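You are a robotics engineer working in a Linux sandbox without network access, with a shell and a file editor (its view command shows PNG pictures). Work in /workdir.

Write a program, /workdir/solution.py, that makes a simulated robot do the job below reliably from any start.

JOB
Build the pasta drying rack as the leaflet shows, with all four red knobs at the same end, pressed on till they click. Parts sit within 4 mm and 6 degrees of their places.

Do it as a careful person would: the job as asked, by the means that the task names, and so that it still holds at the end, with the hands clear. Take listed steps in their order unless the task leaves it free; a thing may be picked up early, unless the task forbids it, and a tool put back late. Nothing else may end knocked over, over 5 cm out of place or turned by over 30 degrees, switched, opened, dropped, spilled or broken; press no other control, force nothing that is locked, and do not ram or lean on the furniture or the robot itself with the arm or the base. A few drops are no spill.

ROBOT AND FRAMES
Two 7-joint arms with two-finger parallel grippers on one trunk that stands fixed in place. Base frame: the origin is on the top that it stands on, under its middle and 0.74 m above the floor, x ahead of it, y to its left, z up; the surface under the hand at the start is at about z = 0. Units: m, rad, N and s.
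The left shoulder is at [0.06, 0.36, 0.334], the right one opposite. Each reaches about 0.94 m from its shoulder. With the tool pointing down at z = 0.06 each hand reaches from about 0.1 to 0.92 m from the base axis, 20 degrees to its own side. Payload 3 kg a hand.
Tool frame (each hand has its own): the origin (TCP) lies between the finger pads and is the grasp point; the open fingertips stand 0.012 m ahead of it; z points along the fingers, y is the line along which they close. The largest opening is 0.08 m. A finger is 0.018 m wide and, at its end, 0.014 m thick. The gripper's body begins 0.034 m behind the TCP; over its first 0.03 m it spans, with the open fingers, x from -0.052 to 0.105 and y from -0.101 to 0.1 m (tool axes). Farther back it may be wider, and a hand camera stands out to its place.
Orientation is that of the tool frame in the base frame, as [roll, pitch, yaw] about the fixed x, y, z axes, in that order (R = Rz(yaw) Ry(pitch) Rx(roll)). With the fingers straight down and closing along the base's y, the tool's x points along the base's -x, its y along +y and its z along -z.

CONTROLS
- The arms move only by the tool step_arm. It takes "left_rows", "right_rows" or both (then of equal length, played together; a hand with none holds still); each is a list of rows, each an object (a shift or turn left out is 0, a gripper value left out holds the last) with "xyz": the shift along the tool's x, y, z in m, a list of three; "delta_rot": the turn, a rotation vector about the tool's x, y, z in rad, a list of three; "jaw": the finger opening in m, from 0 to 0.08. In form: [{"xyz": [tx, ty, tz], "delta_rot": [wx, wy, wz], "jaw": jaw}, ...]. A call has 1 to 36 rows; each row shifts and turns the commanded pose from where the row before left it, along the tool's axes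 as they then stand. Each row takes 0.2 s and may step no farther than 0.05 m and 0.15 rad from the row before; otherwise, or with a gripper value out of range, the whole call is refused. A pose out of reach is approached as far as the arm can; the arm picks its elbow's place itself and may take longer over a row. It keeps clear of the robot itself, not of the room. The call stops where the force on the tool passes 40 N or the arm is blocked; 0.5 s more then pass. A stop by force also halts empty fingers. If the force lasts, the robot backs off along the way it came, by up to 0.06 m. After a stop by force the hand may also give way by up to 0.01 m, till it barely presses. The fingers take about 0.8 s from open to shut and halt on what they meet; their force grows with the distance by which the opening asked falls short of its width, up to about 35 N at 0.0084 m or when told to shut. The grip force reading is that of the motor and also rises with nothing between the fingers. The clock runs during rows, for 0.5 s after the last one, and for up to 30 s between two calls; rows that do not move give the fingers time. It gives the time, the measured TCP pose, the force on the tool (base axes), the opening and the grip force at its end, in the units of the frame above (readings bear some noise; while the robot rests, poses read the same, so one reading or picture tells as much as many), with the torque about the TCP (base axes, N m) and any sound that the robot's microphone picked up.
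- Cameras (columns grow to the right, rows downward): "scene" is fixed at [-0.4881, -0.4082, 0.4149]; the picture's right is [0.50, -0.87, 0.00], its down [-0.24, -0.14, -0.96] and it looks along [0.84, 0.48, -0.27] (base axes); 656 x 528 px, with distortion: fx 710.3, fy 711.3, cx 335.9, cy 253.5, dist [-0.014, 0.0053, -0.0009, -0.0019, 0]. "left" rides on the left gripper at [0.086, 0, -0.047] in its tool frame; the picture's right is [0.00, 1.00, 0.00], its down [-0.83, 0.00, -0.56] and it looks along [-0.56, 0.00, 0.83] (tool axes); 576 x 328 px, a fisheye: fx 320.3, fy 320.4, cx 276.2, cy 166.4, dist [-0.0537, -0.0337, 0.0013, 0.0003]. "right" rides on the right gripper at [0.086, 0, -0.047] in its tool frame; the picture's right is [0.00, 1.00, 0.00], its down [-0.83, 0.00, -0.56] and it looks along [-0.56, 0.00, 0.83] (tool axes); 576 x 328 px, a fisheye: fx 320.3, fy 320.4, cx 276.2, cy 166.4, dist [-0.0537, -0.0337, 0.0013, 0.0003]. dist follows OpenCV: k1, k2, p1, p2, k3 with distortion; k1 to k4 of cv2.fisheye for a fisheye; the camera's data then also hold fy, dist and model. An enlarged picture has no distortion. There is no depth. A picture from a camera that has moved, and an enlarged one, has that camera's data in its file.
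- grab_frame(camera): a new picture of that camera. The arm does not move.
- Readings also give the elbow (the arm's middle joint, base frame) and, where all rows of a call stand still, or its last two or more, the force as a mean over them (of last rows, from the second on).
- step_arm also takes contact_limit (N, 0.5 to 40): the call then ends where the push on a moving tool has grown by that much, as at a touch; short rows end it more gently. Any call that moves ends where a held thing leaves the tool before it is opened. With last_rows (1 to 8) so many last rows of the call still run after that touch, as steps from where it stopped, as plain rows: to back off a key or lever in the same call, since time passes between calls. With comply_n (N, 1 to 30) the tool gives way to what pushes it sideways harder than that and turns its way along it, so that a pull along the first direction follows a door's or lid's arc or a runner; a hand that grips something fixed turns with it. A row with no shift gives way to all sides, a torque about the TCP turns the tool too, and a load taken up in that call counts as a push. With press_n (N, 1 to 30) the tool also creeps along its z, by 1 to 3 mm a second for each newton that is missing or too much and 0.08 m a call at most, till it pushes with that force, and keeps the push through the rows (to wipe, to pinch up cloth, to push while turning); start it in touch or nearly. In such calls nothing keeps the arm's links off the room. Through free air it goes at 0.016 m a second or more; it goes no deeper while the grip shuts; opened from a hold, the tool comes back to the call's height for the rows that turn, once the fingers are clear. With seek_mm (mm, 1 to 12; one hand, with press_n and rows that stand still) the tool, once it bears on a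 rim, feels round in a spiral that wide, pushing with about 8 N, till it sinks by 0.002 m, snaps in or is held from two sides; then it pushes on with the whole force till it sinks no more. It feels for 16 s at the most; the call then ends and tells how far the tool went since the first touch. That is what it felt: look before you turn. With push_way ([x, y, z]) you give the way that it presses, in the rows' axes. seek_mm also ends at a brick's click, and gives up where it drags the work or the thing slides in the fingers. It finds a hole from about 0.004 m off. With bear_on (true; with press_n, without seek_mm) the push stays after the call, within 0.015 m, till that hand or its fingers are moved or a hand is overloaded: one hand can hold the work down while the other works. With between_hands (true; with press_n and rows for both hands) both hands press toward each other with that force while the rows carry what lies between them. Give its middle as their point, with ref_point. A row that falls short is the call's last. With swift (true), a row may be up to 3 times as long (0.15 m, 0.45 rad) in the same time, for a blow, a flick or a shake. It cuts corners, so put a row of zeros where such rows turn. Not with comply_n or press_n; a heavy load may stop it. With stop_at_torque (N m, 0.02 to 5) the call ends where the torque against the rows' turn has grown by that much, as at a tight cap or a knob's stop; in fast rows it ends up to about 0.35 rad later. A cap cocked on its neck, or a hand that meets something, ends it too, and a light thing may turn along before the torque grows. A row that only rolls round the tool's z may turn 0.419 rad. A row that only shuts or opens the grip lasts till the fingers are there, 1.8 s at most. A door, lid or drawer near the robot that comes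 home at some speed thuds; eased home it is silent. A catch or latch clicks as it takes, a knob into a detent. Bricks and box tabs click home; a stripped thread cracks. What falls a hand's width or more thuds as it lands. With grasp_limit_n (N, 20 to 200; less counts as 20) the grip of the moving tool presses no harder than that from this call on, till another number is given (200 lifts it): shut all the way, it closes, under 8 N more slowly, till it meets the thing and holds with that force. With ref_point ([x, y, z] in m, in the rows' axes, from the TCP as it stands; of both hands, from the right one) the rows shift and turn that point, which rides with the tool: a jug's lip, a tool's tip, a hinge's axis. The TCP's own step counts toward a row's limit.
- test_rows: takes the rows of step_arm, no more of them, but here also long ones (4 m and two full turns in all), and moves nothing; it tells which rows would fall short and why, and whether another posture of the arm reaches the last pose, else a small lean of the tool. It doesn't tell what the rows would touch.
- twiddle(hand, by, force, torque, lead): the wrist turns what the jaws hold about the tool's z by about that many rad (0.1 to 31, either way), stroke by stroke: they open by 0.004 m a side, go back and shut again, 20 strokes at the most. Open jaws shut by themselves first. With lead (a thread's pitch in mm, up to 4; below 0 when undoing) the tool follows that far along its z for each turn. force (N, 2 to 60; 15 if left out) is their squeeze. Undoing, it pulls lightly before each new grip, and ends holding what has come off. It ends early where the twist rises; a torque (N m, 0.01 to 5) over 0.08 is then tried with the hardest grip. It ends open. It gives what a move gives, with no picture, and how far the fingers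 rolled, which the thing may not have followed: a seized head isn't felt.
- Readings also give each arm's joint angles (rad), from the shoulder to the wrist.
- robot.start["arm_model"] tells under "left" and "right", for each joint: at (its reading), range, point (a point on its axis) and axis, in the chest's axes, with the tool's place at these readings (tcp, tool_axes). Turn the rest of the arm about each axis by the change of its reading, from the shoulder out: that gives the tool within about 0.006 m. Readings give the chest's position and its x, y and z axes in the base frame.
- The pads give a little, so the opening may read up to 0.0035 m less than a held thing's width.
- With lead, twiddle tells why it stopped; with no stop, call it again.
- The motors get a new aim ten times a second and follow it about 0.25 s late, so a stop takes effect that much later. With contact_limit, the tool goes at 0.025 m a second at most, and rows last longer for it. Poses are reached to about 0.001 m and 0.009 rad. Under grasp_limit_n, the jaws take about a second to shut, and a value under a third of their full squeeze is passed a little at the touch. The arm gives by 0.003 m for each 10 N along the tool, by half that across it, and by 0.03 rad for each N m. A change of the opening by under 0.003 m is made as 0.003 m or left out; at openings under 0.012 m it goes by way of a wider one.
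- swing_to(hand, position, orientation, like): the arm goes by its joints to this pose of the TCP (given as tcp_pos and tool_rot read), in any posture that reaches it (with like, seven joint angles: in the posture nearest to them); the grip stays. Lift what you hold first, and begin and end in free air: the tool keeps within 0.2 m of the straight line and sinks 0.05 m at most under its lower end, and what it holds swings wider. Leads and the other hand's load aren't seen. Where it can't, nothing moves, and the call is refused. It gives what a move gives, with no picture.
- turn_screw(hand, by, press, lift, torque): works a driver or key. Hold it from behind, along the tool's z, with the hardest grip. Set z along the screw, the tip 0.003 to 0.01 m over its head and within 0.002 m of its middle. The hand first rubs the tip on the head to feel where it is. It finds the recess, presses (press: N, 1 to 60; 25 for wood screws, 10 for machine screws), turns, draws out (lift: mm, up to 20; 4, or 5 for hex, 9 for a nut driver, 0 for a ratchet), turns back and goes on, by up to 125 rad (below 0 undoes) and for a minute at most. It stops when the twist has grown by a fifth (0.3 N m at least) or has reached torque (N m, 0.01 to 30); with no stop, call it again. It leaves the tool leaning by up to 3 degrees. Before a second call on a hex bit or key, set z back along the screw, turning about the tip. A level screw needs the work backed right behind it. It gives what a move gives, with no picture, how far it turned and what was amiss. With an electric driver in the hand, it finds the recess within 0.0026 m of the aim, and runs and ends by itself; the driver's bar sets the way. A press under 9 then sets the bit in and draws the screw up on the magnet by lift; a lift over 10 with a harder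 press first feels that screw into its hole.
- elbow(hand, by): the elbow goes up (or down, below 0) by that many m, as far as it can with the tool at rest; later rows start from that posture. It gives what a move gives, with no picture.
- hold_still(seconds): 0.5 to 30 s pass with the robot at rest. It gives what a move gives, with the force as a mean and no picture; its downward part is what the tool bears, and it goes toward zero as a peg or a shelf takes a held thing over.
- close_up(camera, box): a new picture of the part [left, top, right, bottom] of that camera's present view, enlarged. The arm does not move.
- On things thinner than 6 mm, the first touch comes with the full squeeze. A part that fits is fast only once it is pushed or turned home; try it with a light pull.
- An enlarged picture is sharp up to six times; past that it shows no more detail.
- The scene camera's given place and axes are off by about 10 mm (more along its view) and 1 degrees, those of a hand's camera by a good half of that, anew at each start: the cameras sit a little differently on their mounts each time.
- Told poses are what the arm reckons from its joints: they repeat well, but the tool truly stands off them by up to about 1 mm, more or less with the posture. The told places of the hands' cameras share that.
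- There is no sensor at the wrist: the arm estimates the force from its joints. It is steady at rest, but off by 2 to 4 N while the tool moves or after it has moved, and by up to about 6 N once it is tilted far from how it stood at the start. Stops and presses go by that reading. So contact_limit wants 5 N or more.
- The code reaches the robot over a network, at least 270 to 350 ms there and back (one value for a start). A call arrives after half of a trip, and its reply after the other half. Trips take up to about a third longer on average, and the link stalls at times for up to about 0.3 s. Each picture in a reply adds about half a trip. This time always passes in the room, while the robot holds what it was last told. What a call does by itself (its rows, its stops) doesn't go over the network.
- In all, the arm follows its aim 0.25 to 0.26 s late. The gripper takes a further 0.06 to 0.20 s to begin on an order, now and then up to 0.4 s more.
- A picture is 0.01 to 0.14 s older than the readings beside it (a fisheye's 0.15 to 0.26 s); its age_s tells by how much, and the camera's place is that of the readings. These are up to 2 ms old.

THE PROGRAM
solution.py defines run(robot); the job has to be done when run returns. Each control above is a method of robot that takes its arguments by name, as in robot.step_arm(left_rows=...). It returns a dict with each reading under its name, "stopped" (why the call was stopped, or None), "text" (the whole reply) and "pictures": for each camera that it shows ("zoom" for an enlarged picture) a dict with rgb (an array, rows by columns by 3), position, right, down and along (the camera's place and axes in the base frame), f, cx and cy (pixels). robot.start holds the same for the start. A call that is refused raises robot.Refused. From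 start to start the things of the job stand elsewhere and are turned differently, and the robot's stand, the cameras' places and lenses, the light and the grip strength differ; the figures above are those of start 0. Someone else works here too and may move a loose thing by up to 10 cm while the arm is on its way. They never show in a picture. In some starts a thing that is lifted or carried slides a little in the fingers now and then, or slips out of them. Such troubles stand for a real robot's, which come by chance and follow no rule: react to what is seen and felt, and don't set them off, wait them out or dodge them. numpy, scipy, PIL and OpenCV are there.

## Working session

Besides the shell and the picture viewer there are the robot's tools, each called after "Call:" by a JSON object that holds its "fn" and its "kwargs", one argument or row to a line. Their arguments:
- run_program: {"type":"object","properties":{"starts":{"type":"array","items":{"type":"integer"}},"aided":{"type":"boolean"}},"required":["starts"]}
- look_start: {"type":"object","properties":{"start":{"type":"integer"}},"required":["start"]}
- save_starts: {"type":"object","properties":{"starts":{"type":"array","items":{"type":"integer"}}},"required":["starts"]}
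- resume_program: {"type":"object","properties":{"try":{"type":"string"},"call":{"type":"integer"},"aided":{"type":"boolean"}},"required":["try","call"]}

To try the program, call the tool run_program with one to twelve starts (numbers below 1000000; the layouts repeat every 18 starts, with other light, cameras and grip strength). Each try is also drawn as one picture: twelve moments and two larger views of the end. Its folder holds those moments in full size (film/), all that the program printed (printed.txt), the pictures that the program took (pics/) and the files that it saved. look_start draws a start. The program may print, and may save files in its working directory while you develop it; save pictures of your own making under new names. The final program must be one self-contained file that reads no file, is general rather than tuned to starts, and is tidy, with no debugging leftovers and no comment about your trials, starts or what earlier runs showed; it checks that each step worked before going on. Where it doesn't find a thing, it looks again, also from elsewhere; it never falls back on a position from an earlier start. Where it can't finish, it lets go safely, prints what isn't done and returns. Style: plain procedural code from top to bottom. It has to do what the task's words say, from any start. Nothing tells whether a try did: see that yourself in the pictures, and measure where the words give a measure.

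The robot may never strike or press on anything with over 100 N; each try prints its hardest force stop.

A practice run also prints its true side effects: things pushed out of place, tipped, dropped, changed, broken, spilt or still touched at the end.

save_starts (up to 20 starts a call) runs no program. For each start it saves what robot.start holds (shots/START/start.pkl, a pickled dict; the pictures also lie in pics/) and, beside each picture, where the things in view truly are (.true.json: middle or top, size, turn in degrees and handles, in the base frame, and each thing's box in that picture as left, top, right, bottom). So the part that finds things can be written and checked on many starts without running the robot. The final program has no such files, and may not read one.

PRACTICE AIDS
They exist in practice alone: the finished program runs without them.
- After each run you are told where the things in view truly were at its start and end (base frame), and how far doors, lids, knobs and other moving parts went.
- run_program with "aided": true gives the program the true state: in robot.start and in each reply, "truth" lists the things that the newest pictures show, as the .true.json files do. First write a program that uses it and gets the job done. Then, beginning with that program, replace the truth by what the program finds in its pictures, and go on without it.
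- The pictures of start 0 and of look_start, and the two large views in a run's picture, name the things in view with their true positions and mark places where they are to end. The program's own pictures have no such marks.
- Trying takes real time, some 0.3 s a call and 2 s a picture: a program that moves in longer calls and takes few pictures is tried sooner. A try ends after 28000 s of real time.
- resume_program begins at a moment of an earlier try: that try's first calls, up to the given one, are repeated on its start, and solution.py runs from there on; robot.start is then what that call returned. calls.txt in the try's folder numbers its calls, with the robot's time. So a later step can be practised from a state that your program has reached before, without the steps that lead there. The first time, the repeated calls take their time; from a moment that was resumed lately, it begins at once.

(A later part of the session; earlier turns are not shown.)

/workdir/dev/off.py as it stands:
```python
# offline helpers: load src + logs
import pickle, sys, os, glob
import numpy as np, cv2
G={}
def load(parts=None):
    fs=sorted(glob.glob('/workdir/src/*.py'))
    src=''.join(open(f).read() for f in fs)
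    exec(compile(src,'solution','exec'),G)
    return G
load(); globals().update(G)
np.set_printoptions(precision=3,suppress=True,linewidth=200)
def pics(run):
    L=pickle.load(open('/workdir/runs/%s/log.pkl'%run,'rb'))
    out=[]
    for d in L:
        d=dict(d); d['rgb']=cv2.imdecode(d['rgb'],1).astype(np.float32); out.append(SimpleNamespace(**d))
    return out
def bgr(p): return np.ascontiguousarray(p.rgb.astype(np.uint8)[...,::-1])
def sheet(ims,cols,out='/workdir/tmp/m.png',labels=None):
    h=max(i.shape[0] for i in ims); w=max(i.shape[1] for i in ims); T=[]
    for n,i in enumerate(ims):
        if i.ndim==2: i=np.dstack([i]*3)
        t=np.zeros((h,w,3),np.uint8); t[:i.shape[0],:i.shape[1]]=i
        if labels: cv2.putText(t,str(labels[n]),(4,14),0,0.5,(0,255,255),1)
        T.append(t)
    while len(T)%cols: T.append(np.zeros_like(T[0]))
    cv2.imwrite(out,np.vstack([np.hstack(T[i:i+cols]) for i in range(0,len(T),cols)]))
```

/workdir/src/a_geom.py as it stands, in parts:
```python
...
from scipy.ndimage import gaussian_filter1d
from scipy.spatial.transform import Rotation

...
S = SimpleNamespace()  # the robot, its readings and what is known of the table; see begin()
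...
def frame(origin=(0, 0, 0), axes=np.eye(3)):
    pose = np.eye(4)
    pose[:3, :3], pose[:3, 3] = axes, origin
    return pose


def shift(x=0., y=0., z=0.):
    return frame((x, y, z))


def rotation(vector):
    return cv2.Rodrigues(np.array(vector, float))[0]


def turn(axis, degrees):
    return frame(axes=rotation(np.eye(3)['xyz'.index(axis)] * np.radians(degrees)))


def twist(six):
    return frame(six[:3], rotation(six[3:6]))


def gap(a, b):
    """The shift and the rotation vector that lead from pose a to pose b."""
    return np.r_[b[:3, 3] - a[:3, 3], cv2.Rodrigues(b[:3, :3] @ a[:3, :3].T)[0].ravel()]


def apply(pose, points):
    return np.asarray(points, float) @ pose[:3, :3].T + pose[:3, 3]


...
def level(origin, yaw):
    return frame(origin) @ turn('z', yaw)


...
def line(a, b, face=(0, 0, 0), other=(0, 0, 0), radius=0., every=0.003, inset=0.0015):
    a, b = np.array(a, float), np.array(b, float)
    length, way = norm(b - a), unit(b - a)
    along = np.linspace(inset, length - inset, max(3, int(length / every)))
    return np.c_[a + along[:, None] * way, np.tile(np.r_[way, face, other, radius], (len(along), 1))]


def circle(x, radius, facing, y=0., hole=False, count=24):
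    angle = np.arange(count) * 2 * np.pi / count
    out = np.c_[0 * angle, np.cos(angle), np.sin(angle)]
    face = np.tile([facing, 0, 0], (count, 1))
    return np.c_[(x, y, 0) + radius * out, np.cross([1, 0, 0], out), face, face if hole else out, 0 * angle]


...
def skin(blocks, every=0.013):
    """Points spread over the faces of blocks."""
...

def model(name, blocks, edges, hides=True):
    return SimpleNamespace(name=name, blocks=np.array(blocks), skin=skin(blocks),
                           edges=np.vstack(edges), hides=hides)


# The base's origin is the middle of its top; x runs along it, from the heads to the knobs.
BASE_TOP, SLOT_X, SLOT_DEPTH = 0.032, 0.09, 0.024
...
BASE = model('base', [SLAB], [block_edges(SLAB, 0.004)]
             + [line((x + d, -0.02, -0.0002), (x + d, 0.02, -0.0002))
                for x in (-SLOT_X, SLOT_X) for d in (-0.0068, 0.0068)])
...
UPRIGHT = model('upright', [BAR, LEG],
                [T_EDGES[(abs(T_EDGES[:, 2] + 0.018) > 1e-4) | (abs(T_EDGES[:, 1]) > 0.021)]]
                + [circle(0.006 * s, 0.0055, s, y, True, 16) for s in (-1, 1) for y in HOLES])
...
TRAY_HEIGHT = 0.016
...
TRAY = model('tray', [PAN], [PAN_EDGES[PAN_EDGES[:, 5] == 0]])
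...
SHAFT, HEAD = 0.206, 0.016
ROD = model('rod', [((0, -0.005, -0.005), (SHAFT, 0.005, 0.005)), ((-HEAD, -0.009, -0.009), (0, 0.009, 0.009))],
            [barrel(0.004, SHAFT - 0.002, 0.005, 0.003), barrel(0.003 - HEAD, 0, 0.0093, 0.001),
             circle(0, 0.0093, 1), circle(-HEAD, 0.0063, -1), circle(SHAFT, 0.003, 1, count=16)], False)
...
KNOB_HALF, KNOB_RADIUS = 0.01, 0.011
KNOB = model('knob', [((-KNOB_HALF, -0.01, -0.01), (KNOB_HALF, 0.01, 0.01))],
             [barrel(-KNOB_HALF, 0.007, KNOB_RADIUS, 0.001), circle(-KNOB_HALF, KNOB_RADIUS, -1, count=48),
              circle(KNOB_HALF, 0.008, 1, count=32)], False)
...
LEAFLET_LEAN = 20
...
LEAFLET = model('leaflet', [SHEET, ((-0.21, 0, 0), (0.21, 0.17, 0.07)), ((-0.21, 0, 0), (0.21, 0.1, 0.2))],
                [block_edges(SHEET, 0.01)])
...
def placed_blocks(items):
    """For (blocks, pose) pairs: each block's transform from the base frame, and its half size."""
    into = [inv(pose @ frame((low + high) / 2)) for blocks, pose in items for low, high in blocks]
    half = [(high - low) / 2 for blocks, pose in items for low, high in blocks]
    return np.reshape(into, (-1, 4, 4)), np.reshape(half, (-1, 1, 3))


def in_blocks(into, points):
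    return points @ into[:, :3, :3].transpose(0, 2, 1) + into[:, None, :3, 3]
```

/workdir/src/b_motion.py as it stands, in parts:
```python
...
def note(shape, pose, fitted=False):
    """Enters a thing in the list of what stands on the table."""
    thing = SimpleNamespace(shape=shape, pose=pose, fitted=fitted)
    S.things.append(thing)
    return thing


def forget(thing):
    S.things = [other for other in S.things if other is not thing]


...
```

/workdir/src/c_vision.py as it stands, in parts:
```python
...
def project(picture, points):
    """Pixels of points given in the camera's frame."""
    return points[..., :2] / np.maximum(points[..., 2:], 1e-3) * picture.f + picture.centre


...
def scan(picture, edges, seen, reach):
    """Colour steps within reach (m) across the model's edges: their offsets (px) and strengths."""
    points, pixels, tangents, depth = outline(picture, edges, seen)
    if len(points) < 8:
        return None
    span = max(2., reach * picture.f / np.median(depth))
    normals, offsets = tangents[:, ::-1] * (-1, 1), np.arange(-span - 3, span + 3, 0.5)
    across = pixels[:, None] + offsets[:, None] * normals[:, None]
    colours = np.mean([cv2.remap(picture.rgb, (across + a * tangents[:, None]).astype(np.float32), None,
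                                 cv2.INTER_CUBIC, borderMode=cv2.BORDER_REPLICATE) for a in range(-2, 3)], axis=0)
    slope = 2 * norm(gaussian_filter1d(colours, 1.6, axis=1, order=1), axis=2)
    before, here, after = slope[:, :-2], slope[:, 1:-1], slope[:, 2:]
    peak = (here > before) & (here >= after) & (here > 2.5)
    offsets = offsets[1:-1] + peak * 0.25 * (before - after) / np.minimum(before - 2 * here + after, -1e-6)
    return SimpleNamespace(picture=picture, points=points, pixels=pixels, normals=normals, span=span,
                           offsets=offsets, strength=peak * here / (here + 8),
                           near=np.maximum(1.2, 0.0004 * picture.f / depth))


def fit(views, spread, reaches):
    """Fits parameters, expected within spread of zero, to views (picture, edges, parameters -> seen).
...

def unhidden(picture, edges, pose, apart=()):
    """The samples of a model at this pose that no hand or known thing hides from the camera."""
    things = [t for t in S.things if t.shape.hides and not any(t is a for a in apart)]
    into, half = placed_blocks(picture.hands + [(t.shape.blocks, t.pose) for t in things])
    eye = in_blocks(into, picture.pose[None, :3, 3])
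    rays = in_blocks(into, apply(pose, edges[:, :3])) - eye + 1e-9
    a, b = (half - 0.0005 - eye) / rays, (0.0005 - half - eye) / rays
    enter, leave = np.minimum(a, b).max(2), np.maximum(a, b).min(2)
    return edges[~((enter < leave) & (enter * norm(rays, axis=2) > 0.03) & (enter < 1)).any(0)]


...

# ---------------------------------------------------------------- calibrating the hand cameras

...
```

View /workdir/tmp/m.png

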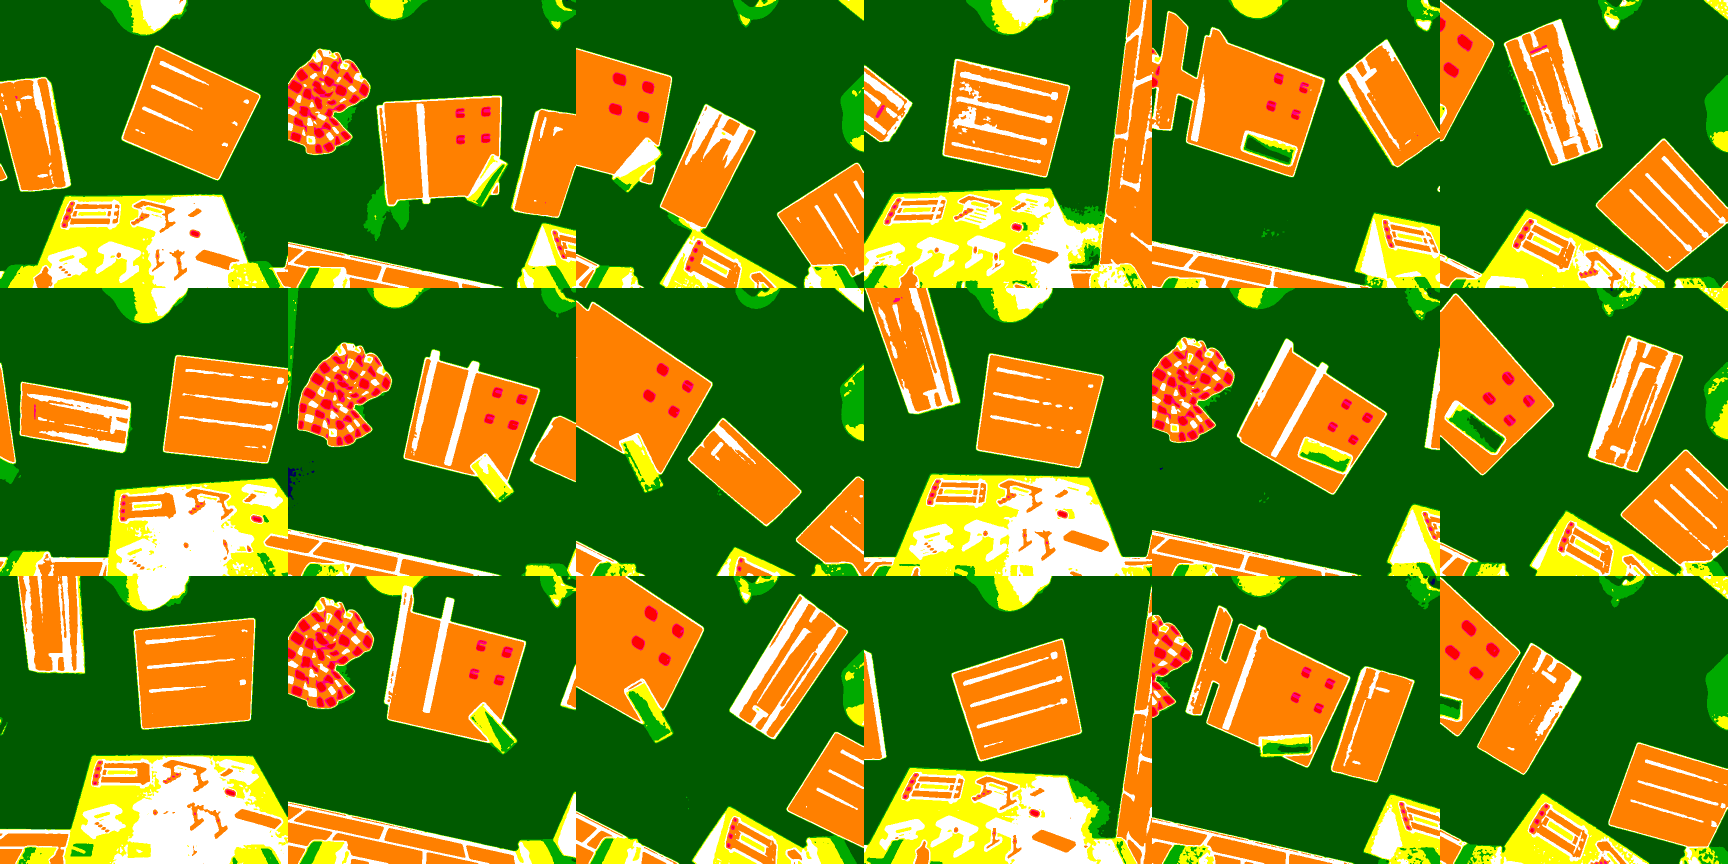

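```bash
cd /workdir && python3 - <<'EOF'
import re
p='src/c_vision.py'; s=open(p).read()
old=s[s.index("    colours = np.mean([cv2.remap("):s.index("    before, here, after")]
new='''    strips = np.array([cv2.remap(picture.rgb, (across + a * tangents[:, None]).astype(np.float32), None,
                                 cv2.INTER_CUBIC, borderMode=cv2.BORDER_REPLICATE) for a in range(-2, 3)])
    slope = 2 * norm(gaussian_filter1d(strips.mean(0), 1.6, axis=1, order=1), axis=2)
    skew = norm(gaussian_filter1d(strips[3:].sum(0) - strips[:2].sum(0), 1.6, axis=1), axis=2) / 6
'''
s=s.replace(old,new).replace("& (here > 2.5)","& (here > np.maximum(2.5, 2 * skew[:, 1:-1]))")
old=s[s.index("def unhidden("):s.index("# ---------------------------------------------------------------- calibrating")]
new='''def in_sight(eye, points, hands, apart=()):
    """Which of the points no hand or known thing hides from a camera at eye."""
    things = [t for t in S.things if t.shape.hides and not any(t is a for a in apart)]
    into, half = placed_blocks(hands + [(t.shape.blocks, t.pose) for t in things])
    eye = in_blocks(into, eye[None, :3, 3])
    rays = in_blocks(into, points) - eye + 1e-9
    a, b = (half - 0.0005 - eye) / rays, (0.0005 - half - eye) / rays
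    enter, leave = np.minimum(a, b).max(2), np.maximum(a, b).min(2)
    return ~((enter < leave) & (enter * norm(rays, axis=2) > 0.03) & (enter < 1)).any(0)


def locate(pictures, shape, guess, spread, reaches=(0.004, 0.002, 0.001), apart=(), pointing=0.):
    """Refines a part's pose within spread (three shifts in m, three turns in rad, in its own axes).

    With pointing (rad), the pictures' own poses are corrected too, so that they agree on the part.
    """
    def eye(i, values):
        return pictures[i].pose @ frame(axes=rotation([*values[6 + 2 * i:8 + 2 * i], 0]))

    itself = note(shape, guess)
    views = [(p, shape.edges[in_sight(p.pose, apply(guess, shape.edges[:, :3]), p.hands, apart)],
              lambda values, i=i: inv(eye(i, values)) @ guess @ twist(values)) for i, p in enumerate(pictures)]
    forget(itself)
    values, share = fit(views, np.r_[spread, [pointing] * 2 * len(pictures)], reaches)
    for i, picture in enumerate(pictures):
        picture.pose = eye(i, values)
    return guess @ twist(values), share


'''
s=s.replace(old,new); open(p,'w').write(s)

p='src/a_geom.py'; s=open(p).read()
s=s.replace('''def model(name, blocks, edges, hides=True):
    return SimpleNamespace(name=name, blocks=np.array(blocks), skin=skin(blocks),
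                           edges=np.vstack(edges), hides=hides)
''','''def model(name, blocks, edges, hides=True):
    low, high = np.min(blocks, axis=(0, 1)), np.max(blocks, axis=(0, 1))
    return SimpleNamespace(name=name, blocks=np.array(blocks), skin=skin(blocks), edges=np.vstack(edges),
                           hides=hides, middle=(low + high) / 2, radius=norm(high - low) / 2)
''')
open(p,'w').write(s)
EOF
cat > src/d_find.py <<'EOF'
# ---------------------------------------------------------------- finding things

# How things may rest: length, width and height of the rectangle that shows from above, and the
# poses that the thing can have under it.
EITHER_WAY = (frame(), turn('z', 180))
RESTS = {
    'base': [(0.25, 0.12, BASE_TOP, [frame()])],
    'upright': [(0.17, 0.012, 0.178, [shift(z=-0.018) @ turn('z', 90)])],
    'tray': [(0.13, 0.05, 0.026, [shift(z=-TRAY_HEIGHT)])],
    'rod': [(SHAFT, 0.01, 0.027, [way @ shift(-SHAFT / 2) for way in EITHER_WAY])],
    'leaflet': [(0.42, 0, 0, [way @ turn('x', -LEAFLET_LEAN) for way in EITHER_WAY])]}
REDNESS = {'base': (0.17, 0.7), 'upright': (0.15, 0.7), 'tray': (-0.3, 0.28), 'rod': (0.15, 0.6),
           'knob': (0.75, 4), 'leaflet': (0.07, 0.35)}
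COUNT = {'leaflet': 1, 'base': 1, 'upright': 2, 'tray': 1, 'rod': 4, 'knob': 4}


def redness(picture):
    """How much redder than the table each pixel is; a hand's first overview gives the table's colour."""
    rgb = cv2.GaussianBlur(picture.rgb, (0, 0), 1) + 4
    ratio = np.log(rgb[..., 0] / rgb[..., 1])
    return ratio - S.table.setdefault(picture.hand, np.percentile(ratio, 30))


def on_plane(picture, pixels, height):
    """Where the lines of sight through these pixels meet the level plane at that height."""
    rays = np.c_[(np.reshape(pixels, (-1, 2)) - picture.centre) / picture.f, np.ones(np.size(pixels) // 2)]
    rays, eye = rays @ picture.pose[:3, :3].T, picture.pose[:3, 3]
    return eye + rays * (height - eye[2]) / np.minimum(rays[:, 2:], -1e-3)


def rectangles(picture, length, width, height, cell=0.0016):
    """Level poses of the rectangles of that size, at that height, whose sides show best."""
    middle = on_plane(picture, picture.centre, height)[0]
    size = int(np.clip(1.25 * norm(middle - picture.pose[:3, 3]) * len(picture.rgb) / picture.f / cell, 50, 600))
    lens = np.array([[picture.f, 0, picture.centre[0]], [0, picture.f, picture.centre[1]], [0, 0, 1]])
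    grid = cell * np.array([[1, 0, -size / 2], [0, 1, -size / 2], [0, 0, 0], [0, 0, 1 / cell]])
    rgb = cv2.GaussianBlur(picture.rgb, (0, 0), 0.5 * len(picture.rgb) / size)

    def sides(across, along, run, apart):
        edge = cv2.dilate(across / (across + 2 * along + 25), np.ones((3, 1)))
        edge = cv2.blur(edge, (int(run / cell) | 1, 1), borderType=cv2.BORDER_CONSTANT)
        edge = np.pad(edge, ((round(apart / cell / 2),) * 2, (0, 0)))
        return np.sqrt(abs(edge[-size:] * edge[:size]))

    peaks = []
    for yaw in np.arange(0, 180, 1.25):
        plane = level(middle, yaw) @ grid
        top = cv2.warpPerspective(rgb, lens @ (inv(picture.pose) @ plane)[:3], (size, size),
                                  flags=cv2.INTER_LINEAR | cv2.WARP_INVERSE_MAP, borderValue=[np.nan] * 3)
        dx, dy = (np.nan_to_num(np.sqrt(cv2.Sobel(top, -1, *order) ** 2 @ np.ones(3, np.float32)))
                  for order in ((1, 0), (0, 1)))
        score = cv2.blur(sides(dy, dx, length, width) * (1 + sides(dx.T, dy.T, width, length).T), (3, 3))
        rows, columns = np.nonzero((score == cv2.dilate(score, np.ones((7, 21)))) & (score > 0.35))
        peaks += [(score[r, c], yaw, (plane @ (c, r, 1))[:3]) for r, c in zip(rows, columns)]
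    found = []
    for _, yaw, place in sorted(peaks, key=lambda peak: -peak[0]):
        if len(found) < 14 and all(norm(apply(inv(pose), place) * (0.4, 1, 0)) > 0.006 for pose in found):
            found.append(level(place, yaw))
    return found


def red_spots(picture, height):
    """Places of knob-sized red spots that are no part of a larger pattern."""
    scale = picture.f / norm(on_plane(picture, picture.centre, height)[0] - picture.pose[:3, 3])

    def blobs(mask, bridge):
        mask = cv2.morphologyEx(mask.astype(np.uint8), cv2.MORPH_CLOSE, np.ones((int(bridge * scale) | 1,) * 2))
        _, labels, stats, middles = cv2.connectedComponentsWithStats(mask)
        return labels, stats[:, cv2.CC_STAT_AREA] / (2 * KNOB_RADIUS * scale) ** 2, middles

    red = redness(picture) > REDNESS['knob'][0]
    labels, areas, _ = blobs(red, 0.024)
    _, areas, middles = blobs(red & (areas[labels] < 5), 0.005)
    return on_plane(picture, middles[(areas > 0.45) & (areas < 2.2)], height)


def guesses(picture, shape):
    """For each place where a thing of this shape may be, the rough poses that it can have there."""
    if shape is KNOB:
        return [[level(place, yaw) for yaw in range(0, 360, 30)] for place in red_spots(picture, 0.021)]
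    if shape is LEAFLET:
        silhouette = 1000 * np.clip(redness(picture), 0.03, 0.09).astype(np.float32)
        picture = SimpleNamespace(**{**vars(picture), 'rgb': np.dstack([silhouette] * 3)})
    return [[top @ lie for lie in lies]
            for *rectangle, lies in RESTS[shape.name] for top in rectangles(picture, *rectangle)]


def in_own_axes(pose, spread):
    """A spread given in the base frame's axes, as locate() takes it."""
    return np.sqrt(np.reshape(spread, (2, 3)) ** 2 @ pose[:3, :3] ** 2).ravel()


def looks_like(picture, shape, pose):
    """Whether most of a thing at this pose would be in sight, and its colour shows there."""
    points = apply(pose, shape.skin)
    pixels = np.rint(project(picture, apply(inv(picture.pose), points))).astype(int)
    seen = ((pixels >= 0) & (pixels < len(picture.rgb))).all(1) & in_sight(picture.pose, points, picture.hands)
    low, high = REDNESS[shape.name]
    return seen.mean() > 0.7 and low < np.median(redness(picture)[pixels[seen, 1], pixels[seen, 0]]) < high


def detect(picture, shape):
    """Poses of the things of this shape that the picture shows, the surest first."""
    spread, fits, found = (0.004, 0.004, 0.002, 0.005, 0.005, 0.2), [], []
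    for ways in guesses(picture, shape):
        ways = [locate([picture], shape, way, in_own_axes(way, spread), (0.006, 0.004, 0.002, 0.001))
                for way in ways if looks_like(picture, shape, way)]
        fits += [(share, pose) for pose, share in ways if share > 0.6]
    for share, pose in sorted(fits, key=lambda item: -item[0]):
        if all(cdist(apply(pose, shape.skin), apply(other, shape.skin)).min(1).mean() > 0.012 for other in found):
            found.append(pose)
    return found

EOF
sed -i 's/^from scipy.spatial.transform import Rotation/from scipy.spatial.distance import cdist\nfrom scipy.spatial.transform import Rotation/' src/a_geom.py
cat > tmp/f1.py <<'EOF'
import sys,time; sys.path.insert(0,'/workdir/dev')
from off import *
import off
R={'leaflet':(LEAFLET,4,'pasta rack leaflet'),'base':(BASE,10,'pasta rack base'),'upright':(UPRIGHT,9,'rack upright'),
'tray':(TRAY,9,'flour tray'),'rod':(ROD,4,'drying rod'),'knob':(KNOB,9,'rod knob')}
Q={}
_l=G['locate']
def loc(*a,**k):
    r=_l(*a,**k); Q[id(r[0])]=r[1]; return r
G['locate']=loc
out={n:[] for n in R}
for s in (19,20,23,27,28,33):
  L=pics('008_start%d'%s); S.things=[]; S.table={}
  for name,(shape,idx,tn) in R.items():
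    p=L[idx]
    tr=np.array([t['centre'] for t in p.truth if t['name']==tn])
    t=time.time(); c=detect(p,shape); t=time.time()-t
    o=['%d:%.2f'%(1e3*norm(tr-apply(x,shape.middle),axis=1).min(),Q[id(x)]) for x in c]
    for x in c[:COUNT[name]]: note(shape,x)
    out[name].append('%s %d %.1fs %s'%(name,s,t,' '.join(o)))
for n in out: print('\n'.join(out[n]))
EOF
python3 tmp/f1.py
```

```text
leaflet 19 2.2s 
leaflet 20 2.0s 45:0.88
leaflet 23 2.3s 44:0.95
leaflet 27 2.0s 
leaflet 28 2.2s 
leaflet 33 2.4s 121:0.80 44:0.61
base 19 1.3s 2:0.97
base 20 1.4s 4:0.98
base 23 1.5s 2:1.00
base 27 1.3s 4:1.00
base 28 1.5s 3:0.88
base 33 1.6s 2:0.99
upright 19 1.0s 1:0.83 1:0.76
upright 20 1.1s 2:0.90 2:0.79
upright 23 1.1s 2:0.83 1:0.77
upright 27 0.9s 1:0.99 0:0.80
upright 28 1.2s 1:0.95 1:0.79
upright 33 1.1s 0:0.91 0:0.86
tray 19 1.4s 0:0.99
tray 20 1.5s 2:0.99
tray 23 1.6s 1:0.92
tray 27 1.4s 1:0.99
tray 28 1.7s 1:0.71
tray 33 1.5s 1:0.99
rod 19 1.6s 1:0.80 272:0.78 1:0.73 1:0.73 1:0.68
rod 20 2.0s 0:0.87 0:0.80 2:0.75 0:0.74
rod 23 1.7s 1:0.83 1:0.81 0:0.71 0:0.65
rod 27 1.8s 0:0.79 1:0.78 1:0.77 0:0.75
rod 28 2.1s 0:0.86 1:0.83 1:0.75 0:0.75 44:0.66
rod 33 1.9s 0:0.89 0:0.86 0:0.83 0:0.81
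knob 19 0.3s 
knob 20 0.3s 
knob 23 0.5s 1:0.88
knob 27 0.3s 
knob 28 0.2s 
knob 33 0.3s 
```

```bash
cd /workdir && cat >> dev/off.py <<'EOF'
SH={v.name:v for v in G.values() if isinstance(v,SimpleNamespace) and hasattr(v,'edges')}
def draw(p,fits,size=576,crop=None,edges=None):
    """fits: list of (shape, pose in camera frame)"""
    im=bgr(p); o=np.zeros(2); n=len(im)
    if crop:
        px=np.vstack([project(p,apply(s,sh.skin)) for sh,s in fits]); lo,hi=px.min(0),px.max(0)
        n=int(min(len(im),(hi-lo).max()*crop)); o=np.clip((lo+hi)/2-n/2,0,len(im)-n).astype(int)
        im=im[o[1]:o[1]+n,o[0]:o[0]+n]
    k=size/n; im=cv2.resize(im,(size,size),interpolation=cv2.INTER_CUBIC if k>1 else cv2.INTER_AREA)
    for sh,seen in fits:
        it=note(sh,p.pose@seen); e=sh.edges[in_sight(p.pose,apply(it.pose,sh.edges[:,:3]),p.hands)]; forget(it)
        s=scan(p,e,seen,0.001)
        if s is None: continue
        ok=((s.strength>0)&(abs(s.offsets)<s.near[:,None])).any(1)
        for q,g in zip(s.pixels,ok):
            q=(q-o+.5)*k-.5
            cv2.circle(im,(int(round(q[0])),int(round(q[1]))),1,(0,255,0) if g else (255,0,255),-1)
    return im
EOF
cat > tmp/f3.py <<'EOF'
import sys,time; sys.path.insert(0,'/workdir/dev')
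from off import *
ims=[]
for s in (19,28,33):
  L=pics('008_start%d'%s); S.things=[]; S.table={}
  p=L[4]; t=[t for t in p.truth if 'leaflet' in t['name']][0]; print(t)
  g=level((*t['centre'][:2],0),t['yaw']%180-180)@shift(y=-.0965)@turn('x',-20)
  pose,q=locate([p],LEAFLET,g,in_own_axes(g,(.004,.004,.002,.05,.05,.2)),(.01,.006,.004,.002,.001))
  print(gap(frame(),inv(g)@pose),q,looks_like(p,LEAFLET,pose))
  print([int(1e3*norm(w[0][:3,3]-pose[:3,3])) for w in guesses(p,LEAFLET)])
  ims.append(draw(p,[(LEAFLET,inv(p.pose)@pose)]))
  ims.append(draw(p,[(ROD,inv(p.pose)@x) for x in detect(p,ROD) if x[0,3]<.44],crop=1.1))
  p=L[9]; F=[]
  for ways in guesses(p,KNOB):
    r=[locate([p],KNOB,w,in_own_axes(w,(.004,.004,.002,.005,.005,.2)),(.004,.002,.001)) for w in ways]
    print(np.array([x[1] for x in r]).round(2),looks_like(p,KNOB,ways[0])); F.append((KNOB,inv(p.pose)@max(r,key=lambda x:x[1])[0]))
  ims.append(draw(p,F,crop=1.3))
sheet(ims[:6],3)
EOF
python3 tmp/f3.py
```

```text
{'name': 'pasta rack leaflet', 'centre': [0.596, 0.356, 0.133], 'size': [0.42, 0.193, 0.265], 'yaw': -90.0, 'tilt': 0, 'foot_top_z': [0.0, 0.265]}
[-0.004  0.001 -0.    -0.041 -0.072 -0.056] 0.7558139534883721 True
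[4, 339, 338, 337, 198, 130, 125, 348, 114, 110, 108, 109, 112, 116]
[0.79 0.84 0.17 0.54 0.62 0.22 0.69 0.71 0.27 0.71 0.76 0.27] False
[0.8  0.8  0.09 0.66 0.66 0.2  0.67 0.7  0.11 0.71 0.77 0.2 ] False
[0.86 0.8  0.23 0.67 0.54 0.27 0.78 0.82 0.27 0.76 0.73 0.28] False
[0.86 0.73 0.19 0.67 0.67 0.21 0.71 0.79 0.17 0.83 0.75 0.26] False
{'name': 'pasta rack leaflet', 'centre': [0.553, 0.433, 0.133], 'size': [0.42, 0.193, 0.265], 'yaw': -90.0, 'tilt': 0, 'foot_top_z': [0.0, 0.265]}
[-0.001  0.001  0.    -0.024 -0.056 -0.034] 0.6028368794326241 True
[0, 299, 299, 302, 305, 308, 313, 318, 323, 72, 73, 77, 85, 94]
[0.69 0.33 0.26 0.71 0.23 0.4  0.54 0.4  0.32 0.8  0.26 0.42] False
[0.73 0.29 0.35 0.77 0.31 0.45 0.5  0.29 0.29 0.83 0.27 0.32] False
[0.74 0.2  0.3  0.7  0.43 0.4  0.69 0.19 0.34 0.73 0.36 0.35] False
[0.69 0.24 0.27 0.8  0.28 0.26 0.62 0.39 0.28 0.81 0.31 0.28] False
{'name': 'pasta rack leaflet', 'centre': [0.597, 0.302, 0.133], 'size': [0.42, 0.193, 0.265], 'yaw': -93.0, 'tilt': 0, 'foot_top_z': [0.0, 0.265]}
[ 0.001  0.002 -0.    -0.022  0.067  0.037] 0.7906976744186046 True
[2, 365, 375, 367, 381, 393, 404, 371, 415, 35, 269, 155, 366, 114]
[0.7  0.29 0.8  0.79 0.21 0.57 0.66 0.26 0.93 0.85 0.21 0.58] False
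[0.76 0.18 0.66 0.9  0.18 0.69 0.68 0.21 0.93 0.9  0.29 0.61] False
[0.76 0.24 0.76 0.77 0.3  0.58 0.57 0.14 0.81 0.79 0.2  0.63] False
[0.29 0.46 0.39 0.28 0.44 0.44 0.19 0.57 0.52 0.28 0.46 0.35] False
[0.84 0.29 0.81 0.77 0.18 0.65 0.69 0.15 0.89 0.9  0.31 0.73] False
[0.21 0.5  0.32 0.24 0.4  0.38 0.12 0.42 0.56 0.12 0.39 0.34] False
```

View /workdir/tmp/m.png

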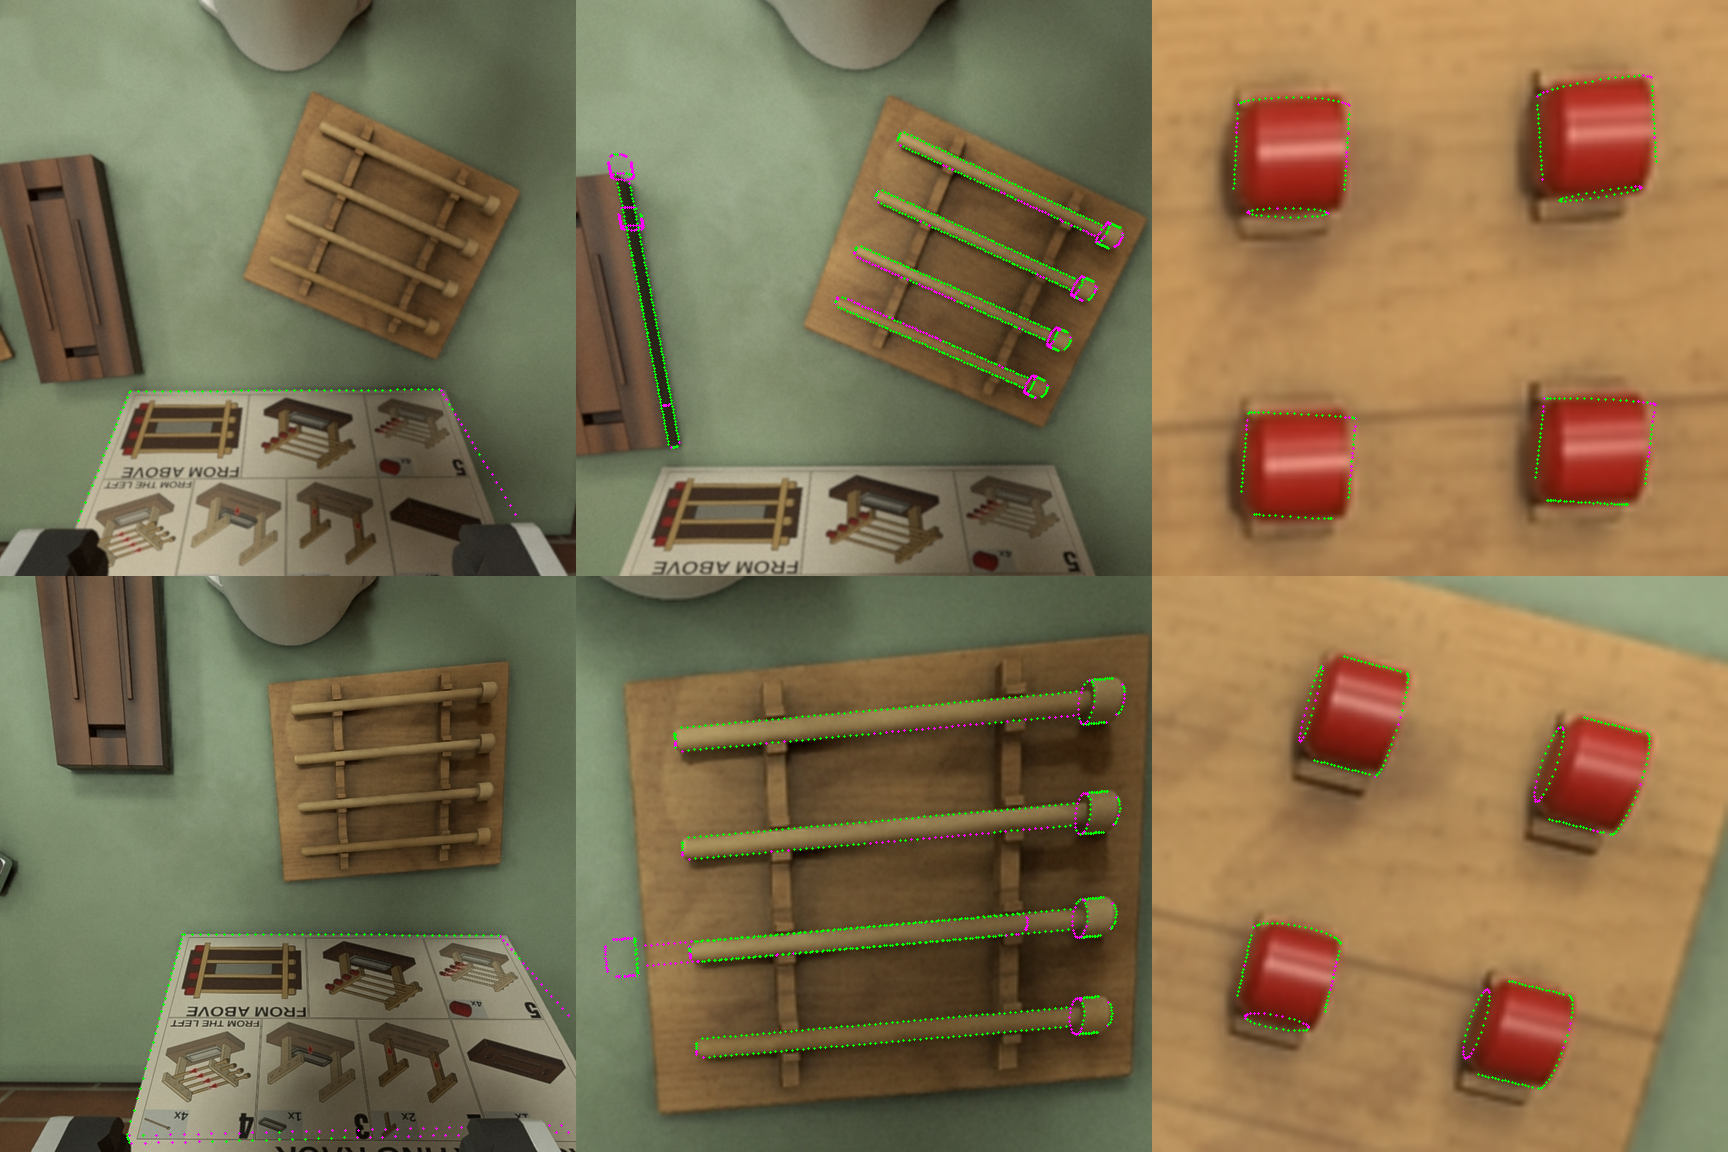

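```bash
cd /workdir && cat > tmp/f4.py <<'EOF'
import sys,time; sys.path.insert(0,'/workdir/dev')
from off import *
M=model('l',[((-.21,0,0),(.21,.001,.3))],[line((-.21,0,0),(.21,0,0),every=.01),line((-.21,0,0),(-.21,0,.3),every=.005),line((.21,0,0),(.21,0,.3),every=.005)],False)
for s in (19,20,23,27,28,33):
  L=pics('008_start%d'%s); S.things=[]; S.table={}
  p=L[4]; t=[t for t in p.truth if 'leaflet' in t['name']][0]
  best=[]
  for lean in (24,28,32,36,40):
    g=level((*t['centre'][:2],0),t['yaw']%180-180)@shift(y=-.0965)@turn('x',-lean)
    pose,q=locate([p],M,g,(.004,.002,.002,.05,.005,.005),(.006,.004,.002,.001))
    d=gap(frame(),inv(g)@pose); best.append((q,lean-np.degrees(d[3]),d[:3]))
  print(max(best,key=lambda x:x[0]))
EOF
python3 tmp/f4.py
```

```text
(np.float64(0.9754098360655737), np.float64(28.834995457713184), array([ 0.001, -0.001,  0.001]))
(np.float64(0.9763779527559056), np.float64(30.870950634641027), array([-0.002,  0.002,  0.001]))
(np.float64(0.9405940594059405), np.float64(26.74569163769266), array([-0.   ,  0.001,  0.001]))
(np.float64(0.9577464788732394), np.float64(28.87163236952774), array([-0.   ,  0.001,  0.002]))
(np.float64(0.9562043795620438), np.float64(30.957661230048988), array([0.003, 0.002, 0.   ]))
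(np.float64(0.948905109489051), np.float64(31.074551376041363), array([-0.002,  0.002,  0.   ]))
```

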